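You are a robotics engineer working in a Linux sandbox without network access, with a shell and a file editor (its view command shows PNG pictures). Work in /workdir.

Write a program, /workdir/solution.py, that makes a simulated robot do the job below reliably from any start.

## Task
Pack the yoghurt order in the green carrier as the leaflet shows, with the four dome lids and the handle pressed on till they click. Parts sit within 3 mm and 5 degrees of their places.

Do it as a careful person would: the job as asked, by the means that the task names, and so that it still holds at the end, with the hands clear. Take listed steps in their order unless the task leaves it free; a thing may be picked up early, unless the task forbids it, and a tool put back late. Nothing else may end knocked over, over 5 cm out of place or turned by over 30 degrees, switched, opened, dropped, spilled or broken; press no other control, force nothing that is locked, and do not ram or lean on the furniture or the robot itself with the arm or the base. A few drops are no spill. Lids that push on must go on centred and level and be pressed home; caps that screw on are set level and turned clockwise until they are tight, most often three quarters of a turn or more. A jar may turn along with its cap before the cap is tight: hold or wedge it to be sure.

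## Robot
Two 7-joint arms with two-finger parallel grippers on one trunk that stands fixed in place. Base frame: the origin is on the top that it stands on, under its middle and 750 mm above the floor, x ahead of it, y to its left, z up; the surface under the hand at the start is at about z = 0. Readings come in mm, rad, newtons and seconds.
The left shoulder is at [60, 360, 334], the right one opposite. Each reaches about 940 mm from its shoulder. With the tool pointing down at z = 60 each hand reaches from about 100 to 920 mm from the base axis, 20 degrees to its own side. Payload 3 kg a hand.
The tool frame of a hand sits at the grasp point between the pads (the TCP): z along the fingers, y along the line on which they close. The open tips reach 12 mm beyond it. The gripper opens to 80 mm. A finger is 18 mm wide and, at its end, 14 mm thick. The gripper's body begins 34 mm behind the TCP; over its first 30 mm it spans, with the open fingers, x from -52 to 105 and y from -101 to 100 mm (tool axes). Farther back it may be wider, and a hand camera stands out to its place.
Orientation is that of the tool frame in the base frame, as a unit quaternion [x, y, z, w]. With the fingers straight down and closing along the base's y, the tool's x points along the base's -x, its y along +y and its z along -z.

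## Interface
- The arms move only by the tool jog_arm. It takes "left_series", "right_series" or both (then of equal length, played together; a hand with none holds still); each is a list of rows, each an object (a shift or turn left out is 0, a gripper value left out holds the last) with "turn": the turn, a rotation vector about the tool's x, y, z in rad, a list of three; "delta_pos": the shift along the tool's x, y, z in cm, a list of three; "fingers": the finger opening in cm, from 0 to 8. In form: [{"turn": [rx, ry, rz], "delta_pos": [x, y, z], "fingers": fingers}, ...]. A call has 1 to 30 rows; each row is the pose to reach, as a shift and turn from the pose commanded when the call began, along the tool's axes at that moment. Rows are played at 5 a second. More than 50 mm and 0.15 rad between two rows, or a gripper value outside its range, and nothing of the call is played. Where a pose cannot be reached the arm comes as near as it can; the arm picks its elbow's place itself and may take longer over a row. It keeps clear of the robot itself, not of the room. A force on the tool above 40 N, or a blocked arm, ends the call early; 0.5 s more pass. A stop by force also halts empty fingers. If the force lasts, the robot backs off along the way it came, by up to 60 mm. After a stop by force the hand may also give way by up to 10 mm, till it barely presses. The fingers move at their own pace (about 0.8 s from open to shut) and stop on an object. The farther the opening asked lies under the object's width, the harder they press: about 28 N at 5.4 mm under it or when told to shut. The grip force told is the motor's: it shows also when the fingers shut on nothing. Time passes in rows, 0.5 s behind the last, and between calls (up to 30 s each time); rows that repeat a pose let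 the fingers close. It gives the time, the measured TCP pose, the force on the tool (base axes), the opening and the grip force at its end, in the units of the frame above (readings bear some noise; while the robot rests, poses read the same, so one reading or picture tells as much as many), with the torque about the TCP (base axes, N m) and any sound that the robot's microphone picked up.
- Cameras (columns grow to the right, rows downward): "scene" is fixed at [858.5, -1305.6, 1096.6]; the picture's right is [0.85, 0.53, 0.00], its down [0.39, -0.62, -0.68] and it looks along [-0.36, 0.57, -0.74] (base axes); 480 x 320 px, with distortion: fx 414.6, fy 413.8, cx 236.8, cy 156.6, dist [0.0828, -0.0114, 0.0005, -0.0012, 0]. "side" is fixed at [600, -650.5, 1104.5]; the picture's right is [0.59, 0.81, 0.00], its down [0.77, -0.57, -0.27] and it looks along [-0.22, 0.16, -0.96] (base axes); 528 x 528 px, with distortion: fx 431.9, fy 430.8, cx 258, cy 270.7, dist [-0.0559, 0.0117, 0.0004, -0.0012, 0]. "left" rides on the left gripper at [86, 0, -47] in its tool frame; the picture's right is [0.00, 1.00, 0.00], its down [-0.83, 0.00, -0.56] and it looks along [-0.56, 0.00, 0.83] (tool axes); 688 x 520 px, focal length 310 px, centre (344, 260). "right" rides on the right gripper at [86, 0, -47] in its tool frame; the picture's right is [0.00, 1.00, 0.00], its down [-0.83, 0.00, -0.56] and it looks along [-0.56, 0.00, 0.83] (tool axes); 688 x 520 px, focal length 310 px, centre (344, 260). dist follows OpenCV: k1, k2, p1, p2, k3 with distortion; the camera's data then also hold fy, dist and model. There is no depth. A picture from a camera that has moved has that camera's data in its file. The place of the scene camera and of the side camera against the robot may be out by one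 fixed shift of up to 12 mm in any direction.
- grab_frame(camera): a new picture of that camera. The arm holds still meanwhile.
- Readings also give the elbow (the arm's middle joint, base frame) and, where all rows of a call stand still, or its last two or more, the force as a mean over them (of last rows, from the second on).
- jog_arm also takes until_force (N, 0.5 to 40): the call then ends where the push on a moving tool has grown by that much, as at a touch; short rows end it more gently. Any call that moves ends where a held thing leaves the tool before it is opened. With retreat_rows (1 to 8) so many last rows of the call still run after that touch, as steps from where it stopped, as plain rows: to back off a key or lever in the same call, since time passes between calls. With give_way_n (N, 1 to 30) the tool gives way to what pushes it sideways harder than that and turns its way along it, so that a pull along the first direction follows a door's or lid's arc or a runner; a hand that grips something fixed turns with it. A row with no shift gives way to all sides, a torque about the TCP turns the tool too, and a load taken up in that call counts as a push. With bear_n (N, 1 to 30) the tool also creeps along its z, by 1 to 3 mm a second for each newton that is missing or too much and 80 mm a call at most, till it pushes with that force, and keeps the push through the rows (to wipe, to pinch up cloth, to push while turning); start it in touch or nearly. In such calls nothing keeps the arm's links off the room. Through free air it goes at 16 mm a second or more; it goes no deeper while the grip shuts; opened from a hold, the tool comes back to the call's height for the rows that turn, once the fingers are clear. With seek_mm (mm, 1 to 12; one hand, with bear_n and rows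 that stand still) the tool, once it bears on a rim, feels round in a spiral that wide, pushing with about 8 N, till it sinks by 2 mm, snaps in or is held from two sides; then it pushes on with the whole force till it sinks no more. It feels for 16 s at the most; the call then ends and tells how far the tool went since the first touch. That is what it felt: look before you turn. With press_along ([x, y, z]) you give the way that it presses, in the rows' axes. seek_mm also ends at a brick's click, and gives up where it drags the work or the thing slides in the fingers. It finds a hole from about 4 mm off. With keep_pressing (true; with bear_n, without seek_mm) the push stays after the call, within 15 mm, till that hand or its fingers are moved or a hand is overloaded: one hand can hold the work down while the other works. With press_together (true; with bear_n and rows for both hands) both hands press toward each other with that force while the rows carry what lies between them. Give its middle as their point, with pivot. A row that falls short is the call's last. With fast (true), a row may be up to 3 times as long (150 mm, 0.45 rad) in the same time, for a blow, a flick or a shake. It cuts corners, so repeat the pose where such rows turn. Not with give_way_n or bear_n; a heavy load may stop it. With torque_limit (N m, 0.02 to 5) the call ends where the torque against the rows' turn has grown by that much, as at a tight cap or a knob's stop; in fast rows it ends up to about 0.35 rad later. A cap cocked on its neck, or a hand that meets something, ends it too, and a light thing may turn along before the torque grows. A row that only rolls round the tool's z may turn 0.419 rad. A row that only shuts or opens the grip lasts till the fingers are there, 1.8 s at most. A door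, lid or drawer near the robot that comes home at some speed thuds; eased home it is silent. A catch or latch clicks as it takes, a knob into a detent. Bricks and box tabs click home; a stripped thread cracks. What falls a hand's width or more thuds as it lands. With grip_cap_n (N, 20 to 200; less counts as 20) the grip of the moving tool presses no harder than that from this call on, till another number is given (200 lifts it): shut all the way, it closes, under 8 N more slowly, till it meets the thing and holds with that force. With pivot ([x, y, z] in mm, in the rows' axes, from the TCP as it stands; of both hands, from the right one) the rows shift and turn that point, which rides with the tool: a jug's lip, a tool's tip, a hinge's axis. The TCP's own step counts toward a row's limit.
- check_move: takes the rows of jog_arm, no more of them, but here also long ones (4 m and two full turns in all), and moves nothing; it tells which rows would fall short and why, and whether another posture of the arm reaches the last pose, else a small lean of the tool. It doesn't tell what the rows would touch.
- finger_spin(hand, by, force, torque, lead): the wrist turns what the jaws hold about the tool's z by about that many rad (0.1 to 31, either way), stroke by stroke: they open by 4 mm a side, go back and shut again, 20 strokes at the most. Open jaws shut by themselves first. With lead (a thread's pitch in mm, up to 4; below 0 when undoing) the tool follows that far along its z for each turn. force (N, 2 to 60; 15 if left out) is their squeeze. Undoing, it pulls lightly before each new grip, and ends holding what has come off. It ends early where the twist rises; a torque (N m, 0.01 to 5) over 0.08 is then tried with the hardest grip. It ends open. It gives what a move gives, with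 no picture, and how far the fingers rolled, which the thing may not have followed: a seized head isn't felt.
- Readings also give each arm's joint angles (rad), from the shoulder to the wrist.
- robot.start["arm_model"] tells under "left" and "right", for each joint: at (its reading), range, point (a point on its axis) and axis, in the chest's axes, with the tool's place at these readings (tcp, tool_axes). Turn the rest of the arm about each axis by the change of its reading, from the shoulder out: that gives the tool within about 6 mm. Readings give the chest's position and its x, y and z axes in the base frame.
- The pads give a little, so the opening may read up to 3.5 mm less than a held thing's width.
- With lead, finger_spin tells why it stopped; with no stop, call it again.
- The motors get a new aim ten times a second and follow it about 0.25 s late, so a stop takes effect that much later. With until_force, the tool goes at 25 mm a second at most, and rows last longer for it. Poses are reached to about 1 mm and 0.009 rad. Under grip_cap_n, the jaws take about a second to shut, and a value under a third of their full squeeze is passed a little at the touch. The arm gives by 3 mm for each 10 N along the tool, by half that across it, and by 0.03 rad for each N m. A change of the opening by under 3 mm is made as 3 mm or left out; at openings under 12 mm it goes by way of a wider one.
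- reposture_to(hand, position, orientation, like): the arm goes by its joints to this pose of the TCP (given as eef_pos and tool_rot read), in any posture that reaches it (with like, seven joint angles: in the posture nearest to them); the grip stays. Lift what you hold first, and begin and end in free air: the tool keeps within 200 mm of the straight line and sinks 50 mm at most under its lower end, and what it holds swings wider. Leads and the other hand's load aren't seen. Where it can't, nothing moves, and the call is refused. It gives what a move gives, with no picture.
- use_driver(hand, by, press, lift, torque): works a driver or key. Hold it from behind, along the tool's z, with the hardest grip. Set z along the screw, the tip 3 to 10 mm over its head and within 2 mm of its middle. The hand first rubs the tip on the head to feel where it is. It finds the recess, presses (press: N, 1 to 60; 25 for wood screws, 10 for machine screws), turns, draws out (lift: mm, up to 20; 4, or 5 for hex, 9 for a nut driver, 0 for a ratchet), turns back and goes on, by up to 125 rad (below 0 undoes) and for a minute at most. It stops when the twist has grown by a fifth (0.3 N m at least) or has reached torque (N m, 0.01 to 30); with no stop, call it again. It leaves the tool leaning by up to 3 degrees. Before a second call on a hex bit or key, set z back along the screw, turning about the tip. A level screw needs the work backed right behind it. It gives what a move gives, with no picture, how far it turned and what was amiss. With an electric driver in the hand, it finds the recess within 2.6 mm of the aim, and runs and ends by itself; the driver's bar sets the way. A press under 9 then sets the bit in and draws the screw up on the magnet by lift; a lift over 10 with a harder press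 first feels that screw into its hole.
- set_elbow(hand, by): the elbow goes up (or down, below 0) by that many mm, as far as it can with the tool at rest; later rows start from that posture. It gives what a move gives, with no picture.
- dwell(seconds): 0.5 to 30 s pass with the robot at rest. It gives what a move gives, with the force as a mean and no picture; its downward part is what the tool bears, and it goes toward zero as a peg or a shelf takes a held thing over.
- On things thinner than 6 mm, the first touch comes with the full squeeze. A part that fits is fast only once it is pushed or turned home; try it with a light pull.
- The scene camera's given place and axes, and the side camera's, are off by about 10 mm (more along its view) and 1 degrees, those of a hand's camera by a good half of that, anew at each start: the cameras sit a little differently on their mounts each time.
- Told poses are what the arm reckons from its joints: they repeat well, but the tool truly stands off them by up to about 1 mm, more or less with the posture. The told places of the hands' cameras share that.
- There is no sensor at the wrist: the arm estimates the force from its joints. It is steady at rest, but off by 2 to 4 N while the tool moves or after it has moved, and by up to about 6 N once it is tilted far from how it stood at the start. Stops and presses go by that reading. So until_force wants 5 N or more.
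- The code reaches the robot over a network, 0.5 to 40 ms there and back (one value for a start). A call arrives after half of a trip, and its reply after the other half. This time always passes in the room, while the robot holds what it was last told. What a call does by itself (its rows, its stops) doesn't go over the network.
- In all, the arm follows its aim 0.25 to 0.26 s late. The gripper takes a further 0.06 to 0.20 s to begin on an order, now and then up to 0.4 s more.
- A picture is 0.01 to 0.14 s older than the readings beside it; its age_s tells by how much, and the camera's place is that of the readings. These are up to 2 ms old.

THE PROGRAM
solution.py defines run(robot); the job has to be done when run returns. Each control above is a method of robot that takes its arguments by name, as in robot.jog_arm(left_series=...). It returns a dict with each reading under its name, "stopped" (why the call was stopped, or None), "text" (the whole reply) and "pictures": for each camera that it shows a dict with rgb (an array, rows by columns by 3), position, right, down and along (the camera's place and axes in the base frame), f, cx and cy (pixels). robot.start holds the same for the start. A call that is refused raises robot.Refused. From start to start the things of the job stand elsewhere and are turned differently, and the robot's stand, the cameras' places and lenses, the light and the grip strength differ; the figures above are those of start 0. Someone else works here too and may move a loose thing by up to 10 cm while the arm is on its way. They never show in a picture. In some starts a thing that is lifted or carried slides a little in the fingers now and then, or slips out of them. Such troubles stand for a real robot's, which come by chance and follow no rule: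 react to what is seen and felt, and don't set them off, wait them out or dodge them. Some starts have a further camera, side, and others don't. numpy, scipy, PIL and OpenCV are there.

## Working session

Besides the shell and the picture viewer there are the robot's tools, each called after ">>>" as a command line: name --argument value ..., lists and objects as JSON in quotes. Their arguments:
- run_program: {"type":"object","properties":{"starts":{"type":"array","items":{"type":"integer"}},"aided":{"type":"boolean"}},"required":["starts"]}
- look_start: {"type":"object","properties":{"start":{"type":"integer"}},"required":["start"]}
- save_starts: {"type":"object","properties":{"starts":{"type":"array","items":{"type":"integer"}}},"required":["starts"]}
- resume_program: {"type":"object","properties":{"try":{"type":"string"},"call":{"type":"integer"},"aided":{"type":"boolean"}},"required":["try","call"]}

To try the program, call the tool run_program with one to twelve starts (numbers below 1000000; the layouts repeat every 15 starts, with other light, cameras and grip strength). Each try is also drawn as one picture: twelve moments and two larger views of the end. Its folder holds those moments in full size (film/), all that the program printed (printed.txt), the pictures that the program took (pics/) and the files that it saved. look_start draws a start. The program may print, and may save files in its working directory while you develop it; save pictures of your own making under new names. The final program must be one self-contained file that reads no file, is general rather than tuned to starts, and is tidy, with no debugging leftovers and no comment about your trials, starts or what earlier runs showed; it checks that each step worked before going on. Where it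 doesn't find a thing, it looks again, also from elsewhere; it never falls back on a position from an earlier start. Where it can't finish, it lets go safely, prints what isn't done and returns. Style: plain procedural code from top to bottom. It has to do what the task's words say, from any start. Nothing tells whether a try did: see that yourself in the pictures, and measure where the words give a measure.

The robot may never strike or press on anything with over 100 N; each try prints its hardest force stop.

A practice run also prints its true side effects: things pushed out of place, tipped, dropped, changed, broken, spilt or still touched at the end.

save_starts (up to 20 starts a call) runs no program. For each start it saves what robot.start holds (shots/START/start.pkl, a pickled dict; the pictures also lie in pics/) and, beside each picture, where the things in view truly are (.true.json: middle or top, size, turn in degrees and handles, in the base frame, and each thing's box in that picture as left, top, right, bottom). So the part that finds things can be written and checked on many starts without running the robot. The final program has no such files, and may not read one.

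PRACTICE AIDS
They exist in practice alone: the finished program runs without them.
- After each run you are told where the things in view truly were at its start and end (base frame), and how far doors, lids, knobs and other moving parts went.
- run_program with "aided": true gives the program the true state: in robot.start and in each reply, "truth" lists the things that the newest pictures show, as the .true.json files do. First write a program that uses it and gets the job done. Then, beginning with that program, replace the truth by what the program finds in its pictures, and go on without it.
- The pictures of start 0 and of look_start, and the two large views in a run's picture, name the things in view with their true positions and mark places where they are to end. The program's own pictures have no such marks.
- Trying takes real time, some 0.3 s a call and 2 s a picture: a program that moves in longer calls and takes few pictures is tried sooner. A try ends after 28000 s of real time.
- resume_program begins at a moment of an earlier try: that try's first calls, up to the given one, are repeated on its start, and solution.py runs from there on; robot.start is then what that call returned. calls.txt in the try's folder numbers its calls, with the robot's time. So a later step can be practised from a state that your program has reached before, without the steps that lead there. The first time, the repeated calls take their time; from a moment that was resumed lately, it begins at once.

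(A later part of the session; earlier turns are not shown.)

>>> run_program --starts '[1034,1035,1036,2048,3071,4099,5120,6151,7175,8209,9227,10253]' --aided false

```text
start 1034: the program ran to its end; ended at 683 s after 426 calls; force stops 0; side effects: none; picture: runs/037_start1034/film.png
truly, at the start (base frame, mm): pot carrier middle [401.0, -442.0, 25.0], turned -70.0 degrees; yoghurt pot middle [181.0, -566.0, 38.0], turned 62.0 degrees; granola tub middle [337.0, -242.0, 19.0], turned 91.0 degrees; birch spoon middle [237.0, -229.0, 62.0], turned 91.0 degrees; yoghurt pot middle [241.0, -752.0, 38.0], turned 11.0 degrees; berry tub middle [455.0, -246.0, 19.0], turned -4.0 degrees; birch spoon middle [236.0, -180.0, 62.0], turned 91.0 degrees; yoghurt pot middle [303.0, -643.0, 38.0], turned 91.0 degrees; granola tub middle [335.0, -150.0, 19.0], turned 91.0 degrees; birch spoon middle [234.0, -130.0, 62.0], turned 91.0 degrees; yoghurt pot middle [355.0, -740.0, 38.0], turned 177.0 degrees; berry tub middle [464.0, -153.0, 19.0], turned 33.0 degrees; birch spoon middle [233.0, -80.0, 62.0], turned 91.0 degrees; honey portion middle [373.0, -11.0, 31.0], turned 175.0 degrees; honey portion middle [354.0, -78.0, 31.0], turned -26.0 degrees; dome lid middle [433.0, -640.0, 20.0], turned 91.0 degrees
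truly, at the end (base frame, mm): pot carrier middle [401.0, -442.0, 25.0], turned -69.0 degrees; yoghurt pot middle [459.0, -469.0, 42.0], turned 113.0 degrees; granola tub middle [428.0, -384.0, 75.0], turned 98.0 degrees; birch spoon middle [488.0, -518.0, 64.0], turned 111.0 degrees; yoghurt pot middle [429.0, -384.0, 42.0], turned 69.0 degrees; berry tub middle [343.0, -416.0, 75.0], turned -27.0 degrees; birch spoon middle [387.0, -555.0, 64.0], turned 111.0 degrees; yoghurt pot middle [375.0, -501.0, 42.0], turned 127.0 degrees; granola tub middle [375.0, -501.0, 75.0], turned 19.0 degrees; birch spoon middle [314.0, -367.0, 64.0], turned 112.0 degrees; yoghurt pot middle [343.0, -416.0, 42.0], turned -138.0 degrees; berry tub middle [459.0, -470.0, 75.0], turned 30.0 degrees; birch spoon middle [417.0, -328.0, 64.0], turned 110.0 degrees; honey portion middle [437.0, -536.0, 43.0], turned -167.0 degrees; honey portion middle [366.0, -348.0, 43.0], turned -63.0 degrees; dome lid middle [343.0, -416.0, 80.0], turned 121.0 degrees
The honey has slipped out of the fingers.
The order is packed.

start 1035: the program ran to its end; ended at 720 s after 430 calls; force stops 0; side effects: none; picture: runs/037_start1035/film.png
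truly, at the start (base frame, mm): pot carrier middle [363.0, -453.0, 25.0], turned 180.0 degrees; yoghurt pot middle [239.0, -776.0, 38.0], turned -170.0 degrees; granola tub middle [582.0, -78.0, 16.0], turned 133.0 degrees; birch spoon middle [320.0, -285.0, 62.0], turned 90.0 degrees; yoghurt pot middle [251.0, -619.0, 38.0], turned -94.0 degrees; berry tub middle [549.0, -423.0, 19.0], turned 169.0 degrees; birch spoon middle [320.0, -235.0, 62.0], turned 90.0 degrees; yoghurt pot middle [361.0, -673.0, 38.0], turned 96.0 degrees; granola tub middle [421.0, -271.0, 19.0], turned -105.0 degrees; birch spoon middle [320.0, -185.0, 62.0], turned 90.0 degrees; yoghurt pot middle [404.0, -824.0, 38.0], turned -175.0 degrees; berry tub middle [528.0, -175.0, 19.0], turned -81.0 degrees; birch spoon middle [320.0, -135.0, 62.0], turned 90.0 degrees; honey portion middle [454.0, -119.0, 31.0], turned -180.0 degrees; honey portion middle [524.0, -351.0, 31.0], turned -13.0 degrees; dome lid middle [570.0, -689.0, 19.0], turned 67.0 degrees
truly, at the end (base frame, mm): pot carrier middle [361.0, -451.0, 25.0], turned 180.0 degrees; yoghurt pot middle [407.0, -406.0, 42.0], turned -115.0 degrees; granola tub middle [406.0, -497.0, 75.0], turned 7.0 degrees; birch spoon middle [260.0, -506.0, 64.0], turned 0.0 degrees; yoghurt pot middle [406.0, -497.0, 42.0], turned -103.0 degrees; berry tub middle [315.0, -495.0, 75.0], turned 159.0 degrees; birch spoon middle [462.0, -507.0, 64.0], turned 0.0 degrees; yoghurt pot middle [316.0, -495.0, 42.0], turned 117.0 degrees; granola tub middle [316.0, -405.0, 75.0], turned -95.0 degrees; birch spoon middle [462.0, -397.0, 64.0], turned 0.0 degrees; yoghurt pot middle [316.0, -405.0, 42.0], turned -155.0 degrees; berry tub middle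 [407.0, -406.0, 75.0], turned -109.0 degrees; birch spoon middle [261.0, -395.0, 64.0], turned 0.0 degrees; honey portion middle [462.0, -452.0, 43.0], turned 153.0 degrees; honey portion middle [261.0, -450.0, 43.0], turned -15.0 degrees; dome lid middle [406.0, -497.0, 80.0], turned 79.0 degrees
The order is packed.

start 1036: the program ran to its end; ended at 710 s after 414 calls; force stops 0; side effects: none; picture: runs/037_start1036/film.png
truly, at the start (base frame, mm): pot carrier middle [361.0, -510.0, 25.0], turned 94.0 degrees; yoghurt pot middle [132.0, -495.0, 30.0], turned -123.0 degrees; granola tub middle [537.0, -374.0, 19.0], turned -107.0 degrees; birch spoon middle [296.0, -299.0, 62.0], turned 94.0 degrees; yoghurt pot middle [243.0, -794.0, 38.0], turned 176.0 degrees; berry tub middle [378.0, -301.0, 19.0], turned -59.0 degrees; birch spoon middle [292.0, -249.0, 62.0], turned 94.0 degrees; yoghurt pot middle [380.0, -709.0, 38.0], turned 94.0 degrees; granola tub middle [373.0, -57.0, 16.0], turned -172.0 degrees; birch spoon middle [289.0, -199.0, 62.0], turned 94.0 degrees; yoghurt pot middle [386.0, -804.0, 38.0], turned 94.0 degrees; berry tub middle [367.0, -134.0, 19.0], turned -80.0 degrees; birch spoon middle [285.0, -149.0, 62.0], turned 94.0 degrees; honey portion middle [403.0, -213.0, 31.0], turned 135.0 degrees; honey portion middle [499.0, -96.0, 31.0], turned 88.0 degrees; dome lid middle [566.0, -503.0, 18.0], turned 105.0 degrees
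truly, at the end (base frame, mm): pot carrier middle [361.0, -509.0, 25.0], turned 94.0 degrees; yoghurt pot middle [409.0, -550.0, 42.0], turned -136.0 degrees; granola tub middle [320.0, -558.0, 75.0], turned -140.0 degrees; birch spoon middle [409.0, -405.0, 64.0], turned 94.0 degrees; yoghurt pot middle [319.0, -557.0, 42.0], turned -167.0 degrees; berry tub middle [409.0, -550.0, 75.0], turned -68.0 degrees; birch spoon middle [299.0, -412.0, 64.0], turned 92.0 degrees; yoghurt pot middle [403.0, -460.0, 42.0], turned 120.0 degrees; granola tub middle [403.0, -460.0, 75.0], turned 163.0 degrees; birch spoon middle [424.0, -606.0, 64.0], turned 95.0 degrees; yoghurt pot middle [312.0, -466.0, 42.0], turned 99.0 degrees; berry tub middle [312.0, -467.0, 75.0], turned -142.0 degrees; birch spoon middle [313.0, -614.0, 64.0], turned -86.0 degrees; honey portion middle [354.0, -408.0, 43.0], turned 116.0 degrees; honey portion middle [368.0, -610.0, 43.0], turned -34.0 degrees; dome lid middle [409.0, -550.0, 80.0], turned 84.0 degrees
The order is packed.

start 2048: the program ran to its end; ended at 734 s after 426 calls; force stops 0; side effects: none; picture: runs/037_start2048/film.png
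truly, at the start (base frame, mm): pot carrier middle [308.0, -452.0, 25.0], turned 90.0 degrees; yoghurt pot middle [175.0, -676.0, 38.0], turned -43.0 degrees; granola tub middle [500.0, -165.0, 19.0], turned 173.0 degrees; birch spoon middle [258.0, -237.0, 62.0], turned 90.0 degrees; yoghurt pot middle [250.0, -880.0, 38.0], turned -115.0 degrees; berry tub middle [507.0, -395.0, 18.0], turned 138.0 degrees; birch spoon middle [257.0, -187.0, 62.0], turned 90.0 degrees; yoghurt pot middle [367.0, -625.0, 38.0], turned -179.0 degrees; granola tub middle [372.0, -272.0, 19.0], turned -114.0 degrees; birch spoon middle [257.0, -137.0, 62.0], turned 90.0 degrees; yoghurt pot middle [302.0, -790.0, 38.0], turned -7.0 degrees; berry tub middle [332.0, -54.0, 19.0], turned -142.0 degrees; birch spoon middle [257.0, -87.0, 62.0], turned 90.0 degrees; honey portion middle [467.0, -58.0, 31.0], turned 73.0 degrees; honey portion middle [483.0, -317.0, 31.0], turned -159.0 degrees; dome lid middle [443.0, -744.0, 20.0], turned 46.0 degrees
truly, at the end (base frame, mm): pot carrier middle [308.0, -451.0, 25.0], turned 90.0 degrees; yoghurt pot middle [354.0, -495.0, 42.0], turned -8.0 degrees; granola tub middle [263.0, -496.0, 75.0], turned 139.0 degrees; birch spoon middle [363.0, -552.0, 64.0], turned 90.0 degrees; yoghurt pot middle [354.0, -405.0, 42.0], turned -62.0 degrees; berry tub middle [354.0, -495.0, 75.0], turned 120.0 degrees; birch spoon middle [363.0, -350.0, 64.0], turned 90.0 degrees; yoghurt pot middle [263.0, -496.0, 42.0], turned -158.0 degrees; granola tub middle [354.0, -405.0, 75.0], turned 173.0 degrees; birch spoon middle [254.0, -351.0, 64.0], turned 90.0 degrees; yoghurt pot middle [263.0, -406.0, 42.0], turned -23.0 degrees; berry tub middle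 [263.0, -406.0, 75.0], turned 165.0 degrees; birch spoon middle [254.0, -552.0, 64.0], turned 90.0 degrees; honey portion middle [308.0, -552.0, 43.0], turned -58.0 degrees; honey portion middle [308.0, -350.0, 43.0], turned -171.0 degrees; dome lid middle [263.0, -496.0, 80.0], turned 66.0 degrees
The order is packed.

start 3071: the program ran to its end; ended at 706 s after 414 calls; force stops 0; side effects: none; picture: runs/037_start3071/film.png
truly, at the start (base frame, mm): pot carrier middle [362.0, -483.0, 25.0], turned 89.0 degrees; yoghurt pot middle [219.0, -460.0, 38.0], turned 24.0 degrees; granola tub middle [413.0, -283.0, 19.0], turned 89.0 degrees; birch spoon middle [314.0, -268.0, 62.0], turned 89.0 degrees; yoghurt pot middle [247.0, -743.0, 38.0], turned -138.0 degrees; berry tub middle [516.0, -351.0, 19.0], turned -35.0 degrees; birch spoon middle [314.0, -218.0, 62.0], turned 89.0 degrees; yoghurt pot middle [363.0, -668.0, 38.0], turned -170.0 degrees; granola tub middle [425.0, -186.0, 19.0], turned 43.0 degrees; birch spoon middle [314.0, -168.0, 62.0], turned 89.0 degrees; yoghurt pot middle [570.0, -724.0, 35.0], turned -27.0 degrees; berry tub middle [506.0, -192.0, 19.0], turned 89.0 degrees; birch spoon middle [315.0, -118.0, 62.0], turned 89.0 degrees; honey portion middle [388.0, -89.0, 31.0], turned -143.0 degrees; honey portion middle [534.0, -128.0, 31.0], turned 68.0 degrees; dome lid middle [546.0, -522.0, 20.0], turned -9.0 degrees
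truly, at the end (base frame, mm): pot carrier middle [363.0, -482.0, 25.0], turned 89.0 degrees; yoghurt pot middle [408.0, -528.0, 42.0], turned 26.0 degrees; granola tub middle [409.0, -437.0, 75.0], turned 55.0 degrees; birch spoon middle [417.0, -584.0, 64.0], turned 89.0 degrees; yoghurt pot middle [318.0, -526.0, 42.0], turned -104.0 degrees; berry tub middle [319.0, -437.0, 75.0], turned -66.0 degrees; birch spoon middle [420.0, -382.0, 64.0], turned 89.0 degrees; yoghurt pot middle [409.0, -437.0, 42.0], turned -140.0 degrees; granola tub middle [318.0, -526.0, 75.0], turned 4.0 degrees; birch spoon middle [307.0, -582.0, 64.0], turned 90.0 degrees; yoghurt pot middle [319.0, -437.0, 42.0], turned -73.0 degrees; berry tub middle [409.0, -527.0, 75.0], turned 45.0 degrees; birch spoon middle [310.0, -380.0, 64.0], turned 89.0 degrees; honey portion middle [365.0, -381.0, 43.0], turned 165.0 degrees; honey portion middle [362.0, -583.0, 43.0], turned -40.0 degrees; dome lid middle [318.0, -526.0, 80.0], turned -12.0 degrees
The order is packed.

start 4099: the program ran to its end; ended at 782 s after 454 calls; force stops 0; side effects: none; picture: runs/037_start4099/film.png
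truly, at the start (base frame, mm): pot carrier middle [323.0, -461.0, 25.0], turned 90.0 degrees; yoghurt pot middle [127.0, -837.0, 25.0], turned -81.0 degrees; granola tub middle [482.0, -520.0, 19.0], turned -93.0 degrees; birch spoon middle [275.0, -246.0, 62.0], turned 90.0 degrees; yoghurt pot middle [273.0, -910.0, 35.0], turned -176.0 degrees; berry tub middle [480.0, -376.0, 19.0], turned 123.0 degrees; birch spoon middle [275.0, -196.0, 62.0], turned 90.0 degrees; yoghurt pot middle [361.0, -652.0, 38.0], turned 87.0 degrees; granola tub middle [468.0, -52.0, 19.0], turned -143.0 degrees; birch spoon middle [275.0, -146.0, 62.0], turned 90.0 degrees; yoghurt pot middle [354.0, -740.0, 38.0], turned -62.0 degrees; berry tub middle [475.0, -245.0, 19.0], turned -21.0 degrees; birch spoon middle [276.0, -96.0, 62.0], turned 90.0 degrees; honey portion middle [350.0, -54.0, 31.0], turned 110.0 degrees; honey portion middle [384.0, -288.0, 31.0], turned 113.0 degrees; dome lid middle [524.0, -667.0, 18.0], turned 70.0 degrees
truly, at the end (base frame, mm): pot carrier middle [323.0, -461.0, 25.0], turned 89.0 degrees; yoghurt pot middle [367.0, -506.0, 42.0], turned -51.0 degrees; granola tub middle [369.0, -416.0, 75.0], turned -88.0 degrees; birch spoon middle [269.0, -359.0, 64.0], turned 90.0 degrees; yoghurt pot middle [278.0, -416.0, 42.0], turned 171.0 degrees; berry tub middle [367.0, -506.0, 75.0], turned 114.0 degrees; birch spoon middle [376.0, -563.0, 64.0], turned 89.0 degrees; yoghurt pot middle [369.0, -416.0, 42.0], turned 111.0 degrees; granola tub middle [278.0, -506.0, 75.0], turned -173.0 degrees; birch spoon middle [379.0, -361.0, 64.0], turned 90.0 degrees; yoghurt pot middle [278.0, -506.0, 42.0], turned -40.0 degrees; berry tub middle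 [278.0, -417.0, 75.0], turned -57.0 degrees; birch spoon middle [269.0, -562.0, 64.0], turned -91.0 degrees; honey portion middle [323.0, -563.0, 43.0], turned -13.0 degrees; honey portion middle [325.0, -360.0, 43.0], turned 77.0 degrees; dome lid middle [278.0, -506.0, 80.0], turned 76.0 degrees
The order is packed.

start 5120: the program ran to its end; ended at 727 s after 424 calls; force stops 0; side effects: none; picture: runs/037_start5120/film.png
truly, at the start (base frame, mm): pot carrier middle [370.0, -500.0, 25.0], turned 90.0 degrees; yoghurt pot middle [233.0, -564.0, 38.0], turned -69.0 degrees; granola tub middle [420.0, -300.0, 19.0], turned 90.0 degrees; birch spoon middle [320.0, -285.0, 62.0], turned 90.0 degrees; yoghurt pot middle [288.0, -821.0, 38.0], turned 101.0 degrees; berry tub middle [494.0, -245.0, 19.0], turned 170.0 degrees; birch spoon middle [320.0, -235.0, 62.0], turned 90.0 degrees; yoghurt pot middle [534.0, -500.0, 38.0], turned 71.0 degrees; granola tub middle [508.0, -56.0, 17.0], turned 148.0 degrees; birch spoon middle [320.0, -185.0, 62.0], turned 90.0 degrees; yoghurt pot middle [376.0, -779.0, 38.0], turned 85.0 degrees; berry tub middle [520.0, -402.0, 19.0], turned -43.0 degrees; birch spoon middle [320.0, -135.0, 62.0], turned 90.0 degrees; honey portion middle [390.0, -69.0, 31.0], turned -67.0 degrees; honey portion middle [501.0, -143.0, 31.0], turned 178.0 degrees; dome lid middle [515.0, -657.0, 20.0], turned -62.0 degrees
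truly, at the end (base frame, mm): pot carrier middle [370.0, -498.0, 25.0], turned 90.0 degrees; yoghurt pot middle [415.0, -543.0, 42.0], turned -71.0 degrees; granola tub middle [326.0, -542.0, 75.0], turned 50.0 degrees; birch spoon middle [425.0, -600.0, 64.0], turned 91.0 degrees; yoghurt pot middle [416.0, -454.0, 42.0], turned 148.0 degrees; berry tub middle [415.0, -543.0, 75.0], turned 128.0 degrees; birch spoon middle [426.0, -398.0, 64.0], turned 90.0 degrees; yoghurt pot middle [325.0, -452.0, 42.0], turned 70.0 degrees; granola tub middle [417.0, -454.0, 75.0], turned 87.0 degrees; birch spoon middle [316.0, -599.0, 64.0], turned 90.0 degrees; yoghurt pot middle [326.0, -543.0, 42.0], turned 92.0 degrees; berry tub middle [325.0, -452.0, 75.0], turned -61.0 degrees; birch spoon middle [316.0, -397.0, 64.0], turned 90.0 degrees; honey portion middle [371.0, -599.0, 43.0], turned -163.0 degrees; honey portion middle [371.0, -397.0, 43.0], turned 140.0 degrees; dome lid middle [325.0, -452.0, 80.0], turned -48.0 degrees
The order is packed.

start 6151: the program ran to its end; ended at 697 s after 414 calls; force stops 0; side effects: none; picture: runs/037_start6151/film.png
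truly, at the start (base frame, mm): pot carrier middle [360.0, -510.0, 25.0], turned 94.0 degrees; yoghurt pot middle [132.0, -495.0, 30.0], turned -123.0 degrees; granola tub middle [536.0, -374.0, 19.0], turned -107.0 degrees; birch spoon middle [296.0, -299.0, 62.0], turned 94.0 degrees; yoghurt pot middle [243.0, -794.0, 38.0], turned 176.0 degrees; berry tub middle [378.0, -301.0, 19.0], turned -59.0 degrees; birch spoon middle [292.0, -249.0, 62.0], turned 94.0 degrees; yoghurt pot middle [379.0, -709.0, 38.0], turned 94.0 degrees; granola tub middle [373.0, -57.0, 16.0], turned -172.0 degrees; birch spoon middle [289.0, -199.0, 62.0], turned 94.0 degrees; yoghurt pot middle [386.0, -804.0, 38.0], turned 94.0 degrees; berry tub middle [367.0, -135.0, 19.0], turned -80.0 degrees; birch spoon middle [285.0, -149.0, 62.0], turned 94.0 degrees; honey portion middle [403.0, -213.0, 31.0], turned 135.0 degrees; honey portion middle [499.0, -96.0, 31.0], turned 88.0 degrees; dome lid middle [565.0, -504.0, 18.0], turned 105.0 degrees
truly, at the end (base frame, mm): pot carrier middle [361.0, -507.0, 25.0], turned 94.0 degrees; yoghurt pot middle [410.0, -549.0, 42.0], turned -137.0 degrees; granola tub middle [318.0, -555.0, 75.0], turned -148.0 degrees; birch spoon middle [423.0, -604.0, 64.0], turned 94.0 degrees; yoghurt pot middle [318.0, -556.0, 42.0], turned -162.0 degrees; berry tub middle [410.0, -548.0, 75.0], turned -114.0 degrees; birch spoon middle [313.0, -611.0, 64.0], turned 94.0 degrees; yoghurt pot middle [403.0, -459.0, 42.0], turned 133.0 degrees; granola tub middle [402.0, -458.0, 75.0], turned 162.0 degrees; birch spoon middle [409.0, -402.0, 64.0], turned 94.0 degrees; yoghurt pot middle [313.0, -465.0, 42.0], turned 94.0 degrees; berry tub middle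 [313.0, -465.0, 75.0], turned -143.0 degrees; birch spoon middle [299.0, -410.0, 64.0], turned 93.0 degrees; honey portion middle [354.0, -406.0, 43.0], turned 128.0 degrees; honey portion middle [368.0, -607.0, 43.0], turned -34.0 degrees; dome lid middle [318.0, -556.0, 80.0], turned 73.0 degrees
The order is packed.

start 7175: the program ran to its end; ended at 723 s after 421 calls; force stops 0; side effects: none; picture: runs/037_start7175/film.png
truly, at the start (base frame, mm): pot carrier middle [370.0, -500.0, 25.0], turned 90.0 degrees; yoghurt pot middle [233.0, -564.0, 38.0], turned -69.0 degrees; granola tub middle [420.0, -300.0, 19.0], turned 90.0 degrees; birch spoon middle [320.0, -285.0, 62.0], turned 90.0 degrees; yoghurt pot middle [288.0, -821.0, 38.0], turned 101.0 degrees; berry tub middle [494.0, -245.0, 19.0], turned 170.0 degrees; birch spoon middle [320.0, -235.0, 62.0], turned 90.0 degrees; yoghurt pot middle [534.0, -500.0, 38.0], turned 71.0 degrees; granola tub middle [508.0, -56.0, 17.0], turned 148.0 degrees; birch spoon middle [320.0, -185.0, 62.0], turned 90.0 degrees; yoghurt pot middle [376.0, -779.0, 38.0], turned 85.0 degrees; berry tub middle [520.0, -402.0, 19.0], turned -43.0 degrees; birch spoon middle [320.0, -135.0, 62.0], turned 90.0 degrees; honey portion middle [390.0, -69.0, 31.0], turned -67.0 degrees; honey portion middle [501.0, -143.0, 31.0], turned 178.0 degrees; dome lid middle [515.0, -657.0, 20.0], turned -62.0 degrees
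truly, at the end (base frame, mm): pot carrier middle [370.0, -500.0, 25.0], turned 90.0 degrees; yoghurt pot middle [414.0, -545.0, 42.0], turned -70.0 degrees; granola tub middle [324.0, -544.0, 75.0], turned 55.0 degrees; birch spoon middle [423.0, -601.0, 64.0], turned 90.0 degrees; yoghurt pot middle [414.0, -454.0, 42.0], turned 143.0 degrees; berry tub middle [414.0, -545.0, 75.0], turned 123.0 degrees; birch spoon middle [423.0, -398.0, 64.0], turned 90.0 degrees; yoghurt pot middle [325.0, -454.0, 42.0], turned 71.0 degrees; granola tub middle [414.0, -454.0, 75.0], turned 86.0 degrees; birch spoon middle [316.0, -601.0, 64.0], turned 90.0 degrees; yoghurt pot middle [325.0, -544.0, 42.0], turned 92.0 degrees; berry tub middle [325.0, -454.0, 75.0], turned -48.0 degrees; birch spoon middle [315.0, -398.0, 64.0], turned 90.0 degrees; honey portion middle [370.0, -399.0, 43.0], turned -126.0 degrees; honey portion middle [370.0, -601.0, 43.0], turned 66.0 degrees; dome lid middle [325.0, -454.0, 80.0], turned -55.0 degrees
The order is packed.

start 8209: the program ran to its end; ended at 795 s after 450 calls; force stops 0; side effects: none; picture: runs/037_start8209/film.png
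truly, at the start (base frame, mm): pot carrier middle [323.0, -461.0, 25.0], turned 90.0 degrees; yoghurt pot middle [127.0, -837.0, 25.0], turned -81.0 degrees; granola tub middle [482.0, -520.0, 19.0], turned -93.0 degrees; birch spoon middle [275.0, -246.0, 62.0], turned 90.0 degrees; yoghurt pot middle [273.0, -910.0, 35.0], turned -176.0 degrees; berry tub middle [480.0, -376.0, 19.0], turned 123.0 degrees; birch spoon middle [275.0, -196.0, 62.0], turned 90.0 degrees; yoghurt pot middle [361.0, -652.0, 38.0], turned 87.0 degrees; granola tub middle [468.0, -52.0, 19.0], turned -143.0 degrees; birch spoon middle [275.0, -146.0, 62.0], turned 90.0 degrees; yoghurt pot middle [354.0, -740.0, 38.0], turned -62.0 degrees; berry tub middle [475.0, -245.0, 19.0], turned -21.0 degrees; birch spoon middle [276.0, -96.0, 62.0], turned 90.0 degrees; honey portion middle [350.0, -54.0, 31.0], turned 110.0 degrees; honey portion middle [384.0, -288.0, 31.0], turned 113.0 degrees; dome lid middle [524.0, -667.0, 18.0], turned 70.0 degrees
truly, at the end (base frame, mm): pot carrier middle [323.0, -462.0, 25.0], turned 90.0 degrees; yoghurt pot middle [367.0, -508.0, 42.0], turned -60.0 degrees; granola tub middle [277.0, -507.0, 75.0], turned -98.0 degrees; birch spoon middle [270.0, -361.0, 64.0], turned 90.0 degrees; yoghurt pot middle [278.0, -416.0, 42.0], turned 172.0 degrees; berry tub middle [278.0, -416.0, 75.0], turned 100.0 degrees; birch spoon middle [377.0, -564.0, 64.0], turned 90.0 degrees; yoghurt pot middle [368.0, -418.0, 42.0], turned 107.0 degrees; granola tub middle [368.0, -419.0, 75.0], turned 166.0 degrees; birch spoon middle [379.0, -362.0, 64.0], turned 90.0 degrees; yoghurt pot middle [277.0, -507.0, 42.0], turned -38.0 degrees; berry tub middle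 [367.0, -508.0, 75.0], turned -63.0 degrees; birch spoon middle [267.0, -563.0, 64.0], turned -90.0 degrees; honey portion middle [323.0, -564.0, 43.0], turned -40.0 degrees; honey portion middle [324.0, -362.0, 43.0], turned 95.0 degrees; dome lid middle [368.0, -418.0, 80.0], turned 109.0 degrees
The order is packed.

start 9227: the program ran to its end; ended at 772 s after 497 calls; force stops 0; side effects: none; picture: runs/037_start9227/film.png
truly, at the start (base frame, mm): pot carrier middle [363.0, -426.0, 25.0], turned 160.0 degrees; yoghurt pot middle [145.0, -615.0, 25.0], turned -79.0 degrees; granola tub middle [343.0, -197.0, 19.0], turned 76.0 degrees; birch spoon middle [266.0, -212.0, 62.0], turned 93.0 degrees; yoghurt pot middle [241.0, -811.0, 38.0], turned -28.0 degrees; berry tub middle [504.0, -236.0, 19.0], turned 112.0 degrees; birch spoon middle [263.0, -162.0, 62.0], turned 93.0 degrees; yoghurt pot middle [356.0, -637.0, 38.0], turned 111.0 degrees; granola tub middle [517.0, -28.0, 16.0], turned 166.0 degrees; birch spoon middle [261.0, -112.0, 62.0], turned 93.0 degrees; yoghurt pot middle [363.0, -735.0, 38.0], turned 173.0 degrees; berry tub middle [355.0, -94.0, 19.0], turned -119.0 degrees; birch spoon middle [258.0, -62.0, 62.0], turned 93.0 degrees; honey portion middle [351.0, -1.0, 31.0], turned -79.0 degrees; honey portion middle [429.0, -199.0, 31.0], turned 39.0 degrees; dome lid middle [472.0, -617.0, 20.0], turned 93.0 degrees
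truly, at the end (base frame, mm): pot carrier middle [363.0, -426.0, 25.0], turned 160.0 degrees; yoghurt pot middle [421.0, -399.0, 42.0], turned -23.0 degrees; granola tub middle [391.0, -485.0, 75.0], turned 28.0 degrees; birch spoon middle [266.0, -212.0, 62.0], turned 93.0 degrees; yoghurt pot middle [337.0, -369.0, 42.0], turned 35.0 degrees; berry tub middle [306.0, -453.0, 75.0], turned 85.0 degrees; birch spoon middle [263.0, -162.0, 62.0], turned 93.0 degrees; yoghurt pot middle [390.0, -484.0, 42.0], turned 127.0 degrees; granola tub middle [336.0, -369.0, 75.0], turned 125.0 degrees; birch spoon middle [261.0, -112.0, 62.0], turned 93.0 degrees; yoghurt pot middle [306.0, -453.0, 42.0], turned 166.0 degrees; berry tub middle [301.0, -452.0, 97.0], turned -52.0 degrees; birch spoon middle [258.0, -62.0, 62.0], turned 93.0 degrees; honey portion middle [351.0, -1.0, 31.0], turned -79.0 degrees; honey portion middle [429.0, -199.0, 31.0], turned 39.0 degrees; dome lid middle [472.0, -617.0, 20.0], turned 93.0 degrees
The berry has slipped out of the fingers.
Not packed: berry, lid, lid, lid, lid, honey, honey, spoon, spoon, spoon, spoon, handle

start 10253: the program ran to its end; ended at 750 s after 431 calls; force stops 0; side effects: none; picture: runs/037_start10253/film.png
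truly, at the start (base frame, mm): pot carrier middle [308.0, -452.0, 25.0], turned 90.0 degrees; yoghurt pot middle [175.0, -676.0, 38.0], turned -43.0 degrees; granola tub middle [500.0, -165.0, 19.0], turned 173.0 degrees; birch spoon middle [258.0, -237.0, 62.0], turned 90.0 degrees; yoghurt pot middle [250.0, -880.0, 38.0], turned -115.0 degrees; berry tub middle [507.0, -395.0, 18.0], turned 138.0 degrees; birch spoon middle [257.0, -187.0, 62.0], turned 90.0 degrees; yoghurt pot middle [367.0, -625.0, 38.0], turned -179.0 degrees; granola tub middle [372.0, -272.0, 19.0], turned -114.0 degrees; birch spoon middle [257.0, -137.0, 62.0], turned 90.0 degrees; yoghurt pot middle [302.0, -790.0, 38.0], turned -7.0 degrees; berry tub middle [332.0, -54.0, 19.0], turned -142.0 degrees; birch spoon middle [257.0, -87.0, 62.0], turned 90.0 degrees; honey portion middle [467.0, -58.0, 31.0], turned 73.0 degrees; honey portion middle [483.0, -317.0, 31.0], turned -159.0 degrees; dome lid middle [443.0, -744.0, 20.0], turned 46.0 degrees
truly, at the end (base frame, mm): pot carrier middle [308.0, -451.0, 25.0], turned 90.0 degrees; yoghurt pot middle [354.0, -497.0, 42.0], turned 4.0 degrees; granola tub middle [263.0, -498.0, 75.0], turned 139.0 degrees; birch spoon middle [364.0, -552.0, 64.0], turned 91.0 degrees; yoghurt pot middle [353.0, -406.0, 42.0], turned -69.0 degrees; berry tub middle [354.0, -497.0, 75.0], turned 122.0 degrees; birch spoon middle [364.0, -351.0, 64.0], turned 90.0 degrees; yoghurt pot middle [263.0, -497.0, 42.0], turned -155.0 degrees; granola tub middle [353.0, -406.0, 75.0], turned 171.0 degrees; birch spoon middle [254.0, -351.0, 64.0], turned 90.0 degrees; yoghurt pot middle [264.0, -407.0, 42.0], turned -20.0 degrees; berry tub middle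 [264.0, -407.0, 75.0], turned 155.0 degrees; birch spoon middle [252.0, -553.0, 64.0], turned 90.0 degrees; honey portion middle [309.0, -553.0, 43.0], turned -43.0 degrees; honey portion middle [309.0, -350.0, 43.0], turned -172.0 degrees; dome lid middle [263.0, -497.0, 80.0], turned 59.0 degrees
The order is packed.
```

```bash
cd /workdir && cat src/g_find.py; ls runs/037_start9227/pics | grep right.png | wc -l; grep -n grab runs/037_start9227/calls.txt | awk 'NR>=60 && NR<=82' | tr '\n' ';'
```

```text
# ---------------------------------------------------------------- finding things

CELL = 2.0
MAP_X, MAP_Y = np.arange(40, 700, CELL), np.arange(-1100, 150, CELL)
YAWS = np.radians(np.arange(0, 180, 3))
COUNTS = {"leaflet": 1, "carrier": 1, "rack": 1, "handle": 1, "spoon": 4,
          "pot": 4, "honey": 2, "berry": 2, "granola": 2, "lid": 4}
LEAST_SCORE = {"carrier": 0.4, "rack": 0.4, "handle": 0.3, "spoon": 0.27,
               "pot": 0.36, "honey": 0.28, "berry": 0.28, "granola": 0.28, "lid": 0.25}

# Where else a round part may come to stand when it falls: at which level, and whether upside down.
LANDINGS = {"pot": [(42, False), (MAT_TOP, True)], "honey": [(42, False)]}
LANDINGS["berry"] = LANDINGS["granola"] = LANDINGS["lid"] = [(42, False), (70, False), (MAT_TOP - 2, True), (42, True)]

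# A part's colour, and circles (radius, height) on which it shows.
COLOURS = {"pot": ("blue", [(25.1, 37), (26.2, 48)]), "honey": ("amber", [(17.1, 8), (17.1, 27)]),
           "berry": ("purple", [(12, 21.7), (21, 21.7)]), "granola": ("brown", [(12, 21.7), (21, 21.7)])}
CARRIER_COLOUR = np.array([0.54, 1, 0.74])  # in neutral light


def hue_is(world, colour, name):
    """Which of the RGB values have a part's colour, once the light's cast is taken out."""
    red, green, blue = np.moveaxis(colour * world["balance"] + 4.0, -1, 0)
    if name == "green":
        return (green > 1.25 * red) & (green > 1.05 * blue)
    if name == "blue":
        return (red < 0.84 * green) & (blue > 0.95 * green)
    if name == "purple":
        return (red > 1.25 * green) & (blue > 1.15 * green)
    return (red > 1.12 * green) & (blue < (0.53 if name == "amber" else 0.85) * green)


def colours_at(world, view, points, others):
    """The colours of those points that a view shows."""
    return sample(view["colour"], project(world, view, points)[None])[0][in_sight(world, view, points, others)]


def balance_colours(world, carrier, views):
    length, width, top, _ = BLOCKS["carrier"]
    border = carried(carrier["pose"], rectangle(0, 0, top, length / 2 - 8, width / 2 - 8, 8)[0])
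    colour = np.median(np.vstack([colours_at(world, view, border, []) for view in views]), 0)
    world["balance"] = CARRIER_COLOUR * colour[1] / colour


def from_above(world, views, level, feature):
    """The mean over the views of a feature of the table's map, with all taken to lie at one level."""
    points = grid(MAP_X, MAP_Y, [level]).reshape(len(MAP_X), len(MAP_Y), 3)
    total, count = 0, 0.3
    for view in views:
        places = project(world, view, points)
        eye = camera_pose(world, view)[:3, 3]
        valid = sample(view["free"], places) * (norm(points - eye) < 1.75 * (eye[Z] - level))
        total, count = total + valid * feature(sample(view["colour"], places)), count + valid
    return total / count


def edge_directions(colour):
    """Edges as complex numbers: twice their normal's angle, with a length from 0 to 1."""
    root = np.sqrt(colour + 8)
    slope = cv2.Sobel(root, -1, 0, 1) + 1j * cv2.Sobel(root, -1, 1, 0)
    return (slope ** 2).sum(2) / ((np.abs(slope) ** 2).sum(2) + 2.5)


def peaks(score, count, apart):
    """Places and values of the highest peaks of a map."""
    score = score.astype(np.float32)
    top = score >= cv2.dilate(score, np.ones((int(2 * apart / CELL) + 1,) * 2, np.uint8))
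    i, j = np.nonzero(top & (score > 1e-3))
    order = np.argsort(-score[i, j])[:count]
    return [(MAP_X[i[k]], MAP_Y[j[k]], score[i[k], j[k]]) for k in order]


def search(image, points, values, yaws, count, apart=20):
    """Poses (x, y, yaw) where a pattern of points with values best matches a map.

    A complex map and values hold edge directions, which turn with the pattern.
    """
    half = int(norm(points[:, :2]).max() / CELL) + 5
    scores = []
    for yaw in yaws:
        cells = np.round(carried(turn(Z, yaw), points)[:, :2] / CELL).astype(int) + half
        pattern = np.zeros((2 * half + 1,) * 2, complex)
        np.add.at(pattern, tuple(cells.T), values * (np.exp(2j * yaw) if np.iscomplexobj(values) else 1))
        scores.append(sum(
            cv2.filter2D(part(image).astype(np.float32), -1, cv2.GaussianBlur(part(pattern).copy(), (0, 0), 0.9),
                         borderType=cv2.BORDER_CONSTANT) for part in (np.real, np.imag)[:1 + np.iscomplexobj(values)]))
    turned = np.take(yaws, np.argmax(scores, 0))
    return [(x, y, turned[np.searchsorted(MAP_X, x), np.searchsorted(MAP_Y, y)])
            for x, y, _ in peaks(np.max(scores, 0), count, apart)]


def directions(ways):
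    return -(ways[:, X] + 1j * ways[:, Y]) ** 2


def carrier_guesses(world, views):
    """Where the map shows a green top with pockets."""
    length, width, top, openings = BLOCKS["carrier"]
    green = from_above(world, views, MAT_TOP + top, lambda colour: hue_is(world, colour, "green"))
    points = grid(span(-141, 141, CELL), span(-101, 101, CELL), [0])
    values = np.where((np.abs(points[:, :2]) < [length / 2, width / 2]).all(1), 1.0, -1.0)
    for x, y, radius in openings[:6]:
        values[norm(points[:, :2] - [x, y]) < radius] = 0
    return [shift(x, y, MAT_TOP) @ turn(Z, yaw) for x, y, yaw in search(green, points, values, YAWS, 1)]


def rack_guesses(world, views):
    length, width, top, _ = BLOCKS["rack"]
    points, ways = rectangle(0, 0, 0, length / 2, width / 2, CELL)
    image = from_above(world, views, MAT_TOP + top, edge_directions)
    return [shift(x, y, MAT_TOP) @ turn(Z, yaw) for x, y, yaw in search(image, points, directions(ways), YAWS, 8)]


def flipped(kind):
    """Turns a part upside down where it stands."""
    return shift(z=HEIGHTS[kind]) @ turn(Y, np.pi)


def standing_guesses(world, views, kind, level, count, upside_down=False):
    """Where the map shows a circle like the upper end of a part that stands at a level."""
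    points, ways = circle(0, 0, 0, PROFILES[kind][0 if upside_down else -1][0], 90)
    image = from_above(world, views, level + HEIGHTS[kind], edge_directions)
    return [shift(x, y, level) @ (flipped(kind) if upside_down else np.eye(4))
            for x, y, _ in search(image, points, directions(ways), [0.0], count)]


def lying_guesses(world, views, kind):
    """Poses on its side, all round each patch of the part's colour."""
    name, circles = COLOURS[kind]
    radius, offset = np.mean(circles, 0)
    image = from_above(world, views, radius + 5, lambda colour: hue_is(world, colour, name))
    return [shift(x, y, radius + 5) @ turn(Z, yaw) @ turn(Y, np.radians(lean)) @ shift(z=-offset)
            for x, y, share in peaks(cv2.GaussianBlur(image, (0, 0), 4), 10, 40) if share > 0.15
            for yaw in np.arange(8) * np.pi / 4 for lean in (55, 85)]


def line_rays(world, view):
    """The rays to both ends of each straight line in a picture."""
    grey = np.sqrt(255 * view["colour"].mean(-1)).astype(np.uint8)
    ends = cv2.createLineSegmentDetector().detect(grey)[0].reshape(-1, 2, 2)
    focal, middle = view["lens"]
    ends = (ends[norm(ends[:, 1] - ends[:, 0]) > 22] - middle) / focal
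    return np.insert(ends, Z, 1, -1) @ camera_pose(world, view)[:3, :3].T


def support(world, view, points, ways):
    """For each set of edge points with their directions, the share that a view bears out."""
    places = project(world, view, points)
    along = project(world, view, points + ways) - places
    u, v = np.moveaxis(along / (norm(along)[..., None] + 1e-9), -1, 0)
    a, b, c = np.moveaxis(sample(view["tensor"], places), -1, 0)
    return (np.maximum(4 * (v * v * a - 2 * u * v * b + u * u * c) - 3 * (a + c), 0) / (a + c + 10)).mean(-1)


def stray_lines(world, views):
    """The ends of straight edges in space that are on no known thing, those best borne out first."""
    eyes, rays = [camera_pose(world, view)[:3, 3] for view in views], [line_rays(world, view) for view in views]
    lines = []
    for i, j in np.argwhere(~np.eye(len(views), dtype=bool)):
        planes = np.cross(rays[j][:, 0], rays[j][:, 1])
        depths = planes @ (eyes[j] - eyes[i]) / (rays[i] @ planes.T + 1e-9)
        ends = (eyes[i] + np.swapaxes(depths, 1, 2)[..., None] * rays[i][:, None]).reshape(-1, 2, 3)
        lengths = norm(ends[:, 1] - ends[:, 0])
        lines.append(ends[(np.abs(ends[..., Z] - 90) < 92).all(1) & (lengths > 35) & (lengths < 112)])
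    lines = world["random"].permutation(np.concatenate(lines))[:30000]
    lines = lines[world["tree"].query(lines)[0].max(1) > 9]
    ways = lines[:, 1:] - lines[:, :1]
    points = lines[:, :1] + np.linspace(0.05, 0.95, 14)[:, None] * ways
    chosen = []
    for ends in lines[np.argsort(-sum(support(world, view, points, ways / 100) for view in views))[:1000]]:
        if all(norm(ends.mean(0) - other.mean(0)) > 6 for other in chosen):
            chosen.append(ends)
    return chosen[:60]


def fallen_flat_guesses(world, views, kind):
    """Poses of a flat part that put one of its long edges on a stray line."""
    loop = mirrored(PLATES[kind][1])
    own = [line_frame(a, b) for a, b in sides(loop) if norm(b - a) > 50]
    points, ways = polygon(loop, 5 if kind == "handle" else 2.5)
    guessed = []
    for a, b in stray_lines(world, views):
        poses = (np.array([line_frame(a, b), line_frame(b, a)])[:, None, None]
                 @ turn(Z, np.radians(np.arange(0, 360, 10)))[:, None] @ np.linalg.inv(own)).reshape(-1, 4, 4)
        turned_ways = ways @ np.swapaxes(poses[:, :3, :3], 1, 2)
        shares = sum(support(world, view, carried(poses, points), turned_ways) for view in views)
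        guessed.append((shares.max(), poses[np.argmax(shares)]))
    return [pose for _, pose in sorted(guessed, key=lambda guess: -guess[0])[:15]]


def rack_seats(world, kind):
    """The slots for a kind, with the rack either way round."""
    slots = RACK_SLOTS[kind] if things_of(world, "rack") else []
    return [("rack", side * x, side * y, 4) for side in (1, -1) for x, y in slots]


def seat_pose(world, seat):
    return things_of(world, seat[0])[0]["pose"] @ shift(*seat[1:])


def block_of(thing):
    """The carrier or the rack, if the thing sits in one."""
    return thing.get("seat", [None])[0]


def usual_guesses(world, views, kind):
    """Guesses at a thing where such things stand, each with its spread and the score that it needs."""
    least = LEAST_SCORE[kind]
    if kind in BLOCKS:
        poses = (carrier_guesses if kind == "carrier" else rack_guesses)(world, views)
        return [dict(kind=kind, pose=pose, spread=[6, 6, 2, 0, 0, 2], least=least) for pose in poses]
    if kind in PLATES:
        return [dict(kind=kind, pose=seat_pose(world, seat), seat=seat, spread=[1.5] * 6, least=least)
                for seat in rack_seats(world, kind)]
    return [dict(kind=kind, pose=pose, spread=[4, 4, 3, 9, 9, 0], least=least)
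            for pose in standing_guesses(world, views, kind, MAT_TOP - 2, 40)]


def toppled_guesses(world, views, kind):
    poses = lying_guesses(world, views, kind) if kind in ("pot", "honey") else []
    return [dict(kind=kind, pose=pose, spread=[5, 5, 6, 11, 11, 0], least=LEAST_SCORE[kind]) for pose in poses]


def dropped_guesses(world, views, kind):
    """Guesses at a part that may have landed any way: on the mat, on the carrier, or in one of its seats."""
    if kind in BLOCKS:
        return usual_guesses(world, views, kind)
    least = 1.25 * LEAST_SCORE[kind]
    guessed = usual_guesses(world, views, kind) + toppled_guesses(world, views, kind)
    if kind in PLATES:
        raised_seats = [shift(z=z) @ thing["pose"] for thing in guessed for z in (13, 26)]
        guessed += [dict(kind=kind, pose=pose, spread=[3, 3, 4, 4, 4, 10], least=0.66 if kind == "spoon" else 0.5)
                    for pose in raised_seats + fallen_flat_guesses(world, views, kind)]
    else:
        guessed += [dict(kind=kind, pose=pose, spread=[4, 4, 3, 9, 9, 0], least=least)
                    for level, upside_down in LANDINGS[kind]
                    for pose in standing_guesses(world, views, kind, level, 12, upside_down)]
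    if kind not in CLICKING:
        guessed += [dict(kind=kind, pose=seat_pose(world, seat), seat=seat, spread=[1, 1, 1, 1, 1, 0], least=least)
                    for step in STEPS for other, seat in open_seats(world, step) if other == kind]
    return guessed


def shown_colours(world, thing, views, circles):
    """The colours that the views show on some circles of a round part, where these face the camera."""
    points = np.vstack([circle(0, 0, z, r, 24)[0] for r, z in circles])
    outward = points * [1, 1, 0] / norm(points[:, :2])[:, None]
    normals = np.where(points[:, 2:] > HEIGHTS[thing["kind"]], [0, 0, 1], outward)
    colours = [np.zeros((0, 3))]
    for view in views:
        rays = (np.linalg.inv(thing["pose"]) @ camera_pose(world, view))[:3, 3] - points
        facing = points[(normals * rays).sum(1) > 0.4 * norm(rays)]
        if len(facing):
            colours.append(colours_at(world, view, carried(thing["pose"], facing), neighbours(world, thing)))
    return np.vstack(colours)


def colour_share(world, thing, views):
    """How much of the part's coloured area shows that colour; a third if the views show none of the area."""
    if thing["kind"] not in COLOURS:
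        return 1.0
    name, circles = COLOURS[thing["kind"]]
    hits = hue_is(world, shown_colours(world, thing, views, circles), name)
    return (hits.sum() + 1) / (len(hits) + 3)


def cap_end_first(world, jar, views):
    """A honey jar with its frame the right way up: the gold cap is less red than the honey."""
    redness = []
    for level in (5, 40):
        colours = shown_colours(world, jar, views, [(17, level)]) + 8
        redness.append(np.log(colours[:, 0] / colours[:, 1]).mean() if len(colours) else np.nan)
    trace("redness", np.array(redness) * 100)
    if redness[1] > redness[0] + 0.04:
        return fit(world, dict(jar, pose=jar["pose"] @ flipped("honey")), views, small_spread(jar))
    return jar


def views_of(world, views, point, most=6):
    """The views that show a point best."""
    around = point + np.array([[0, 0, 0], [15, 15, 0], [-15, -15, 0]])
    seeing = [view for view in views if in_sight(world, view, around, []).all()]
    return sorted(seeing, key=lambda view: norm(camera_pose(world, view)[:3, 3] - point))[:most]


def things_of(world, kind):
    return [thing for thing in world["things"] if thing["kind"] == kind]


def missing(world, kind):
    return COUNTS[kind] - len(things_of(world, kind))


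def gap_to(thing, points):
    """How far the nearest of some points is outside a thing; below 0 it is inside."""
    planes = HULLS[thing["kind"]] @ np.linalg.inv(thing["pose"])
    return (points @ planes[:, :3].T + planes[:, 3]).max(-1).min()


def place_is_taken(world, thing):
    """Whether a known thing has this one's seat, or else is in the middle of it, or the other way round."""
    if "seat" in thing:
        return not open_seats(world, [(thing["kind"], thing["seat"])])
    return any(gap_to(outer, centre(inner)) < (0 if outer["kind"] in BLOCKS else 8)
               for other in world["things"] for outer, inner in ((other, thing), (thing, other)))


def unrest(world, thing):
    """How far a loose part is from a pose that it can rest in: it would float, or reach into something."""
    if thing["kind"] in BLOCKS or "seat" in thing:
        return 0
    points = carried(thing["pose"], SURFACES[thing["kind"]])
    floats, sinks = points[:, Z].min() - (0 if is_aslant(thing) else MAT_TOP), -points[:, Z].min()
    for other in neighbours(world, thing):
        floats = min(floats, gap_to(other, points))
        if other["kind"] not in BLOCKS and "lid" not in (thing["kind"], other["kind"]):
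            sinks = max(sinks, -gap_to(other, points) - 6)
    return max(floats, sinks)


def merit(world, thing):
    return thing["score"] - max(unrest(world, thing) - 2, 0) / 40


def is_aslant(thing):
    return thing["kind"] in PROFILES and 55 < abs(tilt(thing["pose"]) - 90) < 86.5


def refit(world, thing, views, spread):
    """Fits a thing again. A part on the mat is also tried level, and leaning every way as on the mat's edge."""
    free = fit(world, thing, views, spread)
    normal = free["pose"][:3, Y]
    if thing["kind"] in PLATES and abs(normal[Z]) > 0.99:
        pose = stepped(free["pose"], np.r_[0, 0, 0, np.cross(normal, [0, 0, normal[Z]])], centre(free))
        level = fit(world, dict(thing, pose=pose), views, np.multiply(spread, [1, 1, 1, 0, 1, 0]))
        return level if level["score"] > free["score"] - 0.06 else free
    fits = [free]
    x, y, z = centre(thing) - [0, 0, HEIGHTS[thing["kind"]] / 2]
    if thing["kind"] in PROFILES and "seat" not in thing and abs(tilt(thing["pose"]) - 90) > 55 and z < 25:
        poses = [shift(x, y, MAT_TOP), *(shift(x, y, 5.5) @ turn(Z, np.radians(np.arange(0, 360, 72))) @ turn(Y, 0.18))]
        way_up = flipped(thing["kind"]) if is_upside_down(thing) else np.eye(4)
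        fits += [fit(world, dict(thing, pose=pose @ way_up), views, [3.5, 3.5, 1, 4, 4, 0]) for pose in poses]
    return max(fits, key=lambda seen: merit(world, seen))


def find_kind(world, views, kind, guesses):
    """Adds the missing things of one kind that the views show near the guesses."""
    found = []
    for thing in guesses(world, views, kind) if missing(world, kind) else []:
        near = views_of(world, views, centre(thing))
        if len(near) > 1 and not place_is_taken(world, thing) and colour_share(world, thing, near) > 0.12:
            thing = fit(world, thing, near, thing["spread"])
            if thing["score"] > 0.6 * thing["least"]:
                thing = refit(world, thing, near, np.multiply(thing["spread"], 0.6))
                found += [thing] * int(merit(world, thing) > thing["least"] and colour_share(world, thing, near) > 0.2)
    found.sort(key=lambda thing: -merit(world, thing) - 0.1 * (block_of(thing) == "rack"))
    trace("cands", kind, [(round(float(merit(world, t)), 2), *centre(t).round().astype(int).tolist(), int(tilt(t["pose"])), *t.get("seat", [])[:1]) for t in found[:8]]) if found else 0
    for thing in found:
        if missing(world, kind) and not place_is_taken(world, thing):
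            near = views_of(world, views, centre(thing))
            world["things"].append(cap_end_first(world, thing, near) if kind == "honey" else thing)


def triangulated(world, first, second):
    """Points in space from the features that two views share."""
    sift = cv2.SIFT_create(contrastThreshold=0.02)
    (spots, marks), (other_spots, other_marks) = [
        sift.detectAndCompute(cv2.cvtColor(view["rgb"], cv2.COLOR_RGB2GRAY), view["free"]) for view in (first, second)]
    pairs = [a for a, b in cv2.BFMatcher().knnMatch(marks, other_marks, 2) if a.distance < 0.8 * b.distance]
    if not pairs:
        return np.zeros((0, 3))
    places = np.array([[spots[pair.queryIdx].pt, other_spots[pair.trainIdx].pt] for pair in pairs])
    rays = (places - first["lens"][1]) / first["lens"][0]
    cameras = [np.linalg.inv(camera_pose(world, view))[:3] for view in (first, second)]
    points = cv2.triangulatePoints(*cameras, rays[:, 0].T, rays[:, 1].T)
    points = (points[:3] / points[3]).T
    return points[norm(project(world, first, points) - places[:, 0]) < 1]


def find_leaflet(world, views):
    """Adds the leaflet's stand: the sloping plane with the most printed features, fitted to its lines."""
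    points = np.vstack([triangulated(world, view, other) for i, view in enumerate(views) for other in views[:i][-3:]])
    points = points[(points[:, Z] > 70) & (points[:, Z] < 300) & (np.abs(points[:, X]) < 400)]
    best = []
    for yaw in np.radians(np.arange(-40, 41)):
        levels = points @ (turn(Z, yaw) @ turn(Y, LEAFLET_SLOPE))[:3, Z]
        for level in levels:
            on_plane = np.abs(levels - level) < 3.5
            if on_plane.sum() > len(best):
                best, foot = points[on_plane], turn(Z, yaw) @ shift(levels[on_plane].mean() / np.sin(LEAFLET_SLOPE))
    if len(best) > 15:
        middle = foot @ shift(y=np.median(best @ foot[:3, Y]))
        guessed = [dict(kind="leaflet", pose=middle @ shift(y=y)) for y in range(-120, 121, 20)]
        near = sorted(views, key=lambda view: norm(view["tool"][:3, 3] - centre(guessed[6])))[:8]
        found = [fit(world, thing, near, [2, 7, 0, 0, 0, 0.7], others=[]) for thing in guessed]
        trace("leaflet", len(best), [(round(t["score"], 2), t["points"], int(t["pose"][Y, 3])) for t in found])
        world["things"].append(max(found, key=lambda thing: thing["score"]))
181
167:167 297.2 s grab_frame;169:169 301.0 s grab_frame;174:174 308.0 s grab_frame;176:176 309.5 s grab_frame;179:179 313.7 s grab_frame;183:183 320.7 s grab_frame;185:185 322.4 s grab_frame;189:189 327.1 s grab_frame;194:194 336.3 s grab_frame;198:198 346.1 s grab_frame;200:200 347.8 s grab_frame;204:204 353.9 s grab_frame;207:207 358.3 s grab_frame;209:209 361.4 s grab_frame;213:213 364.5 s grab_frame;219:219 370.9 s grab_frame;223:223 375.5 s grab_frame;226:226 381.7 s grab_frame;228:228 383.6 s grab_frame;230:230 386.6 s grab_frame;234:234 389.9 s grab_frame;240:240 396.5 s grab_frame;244:244 402.0 s grab_frame;
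```

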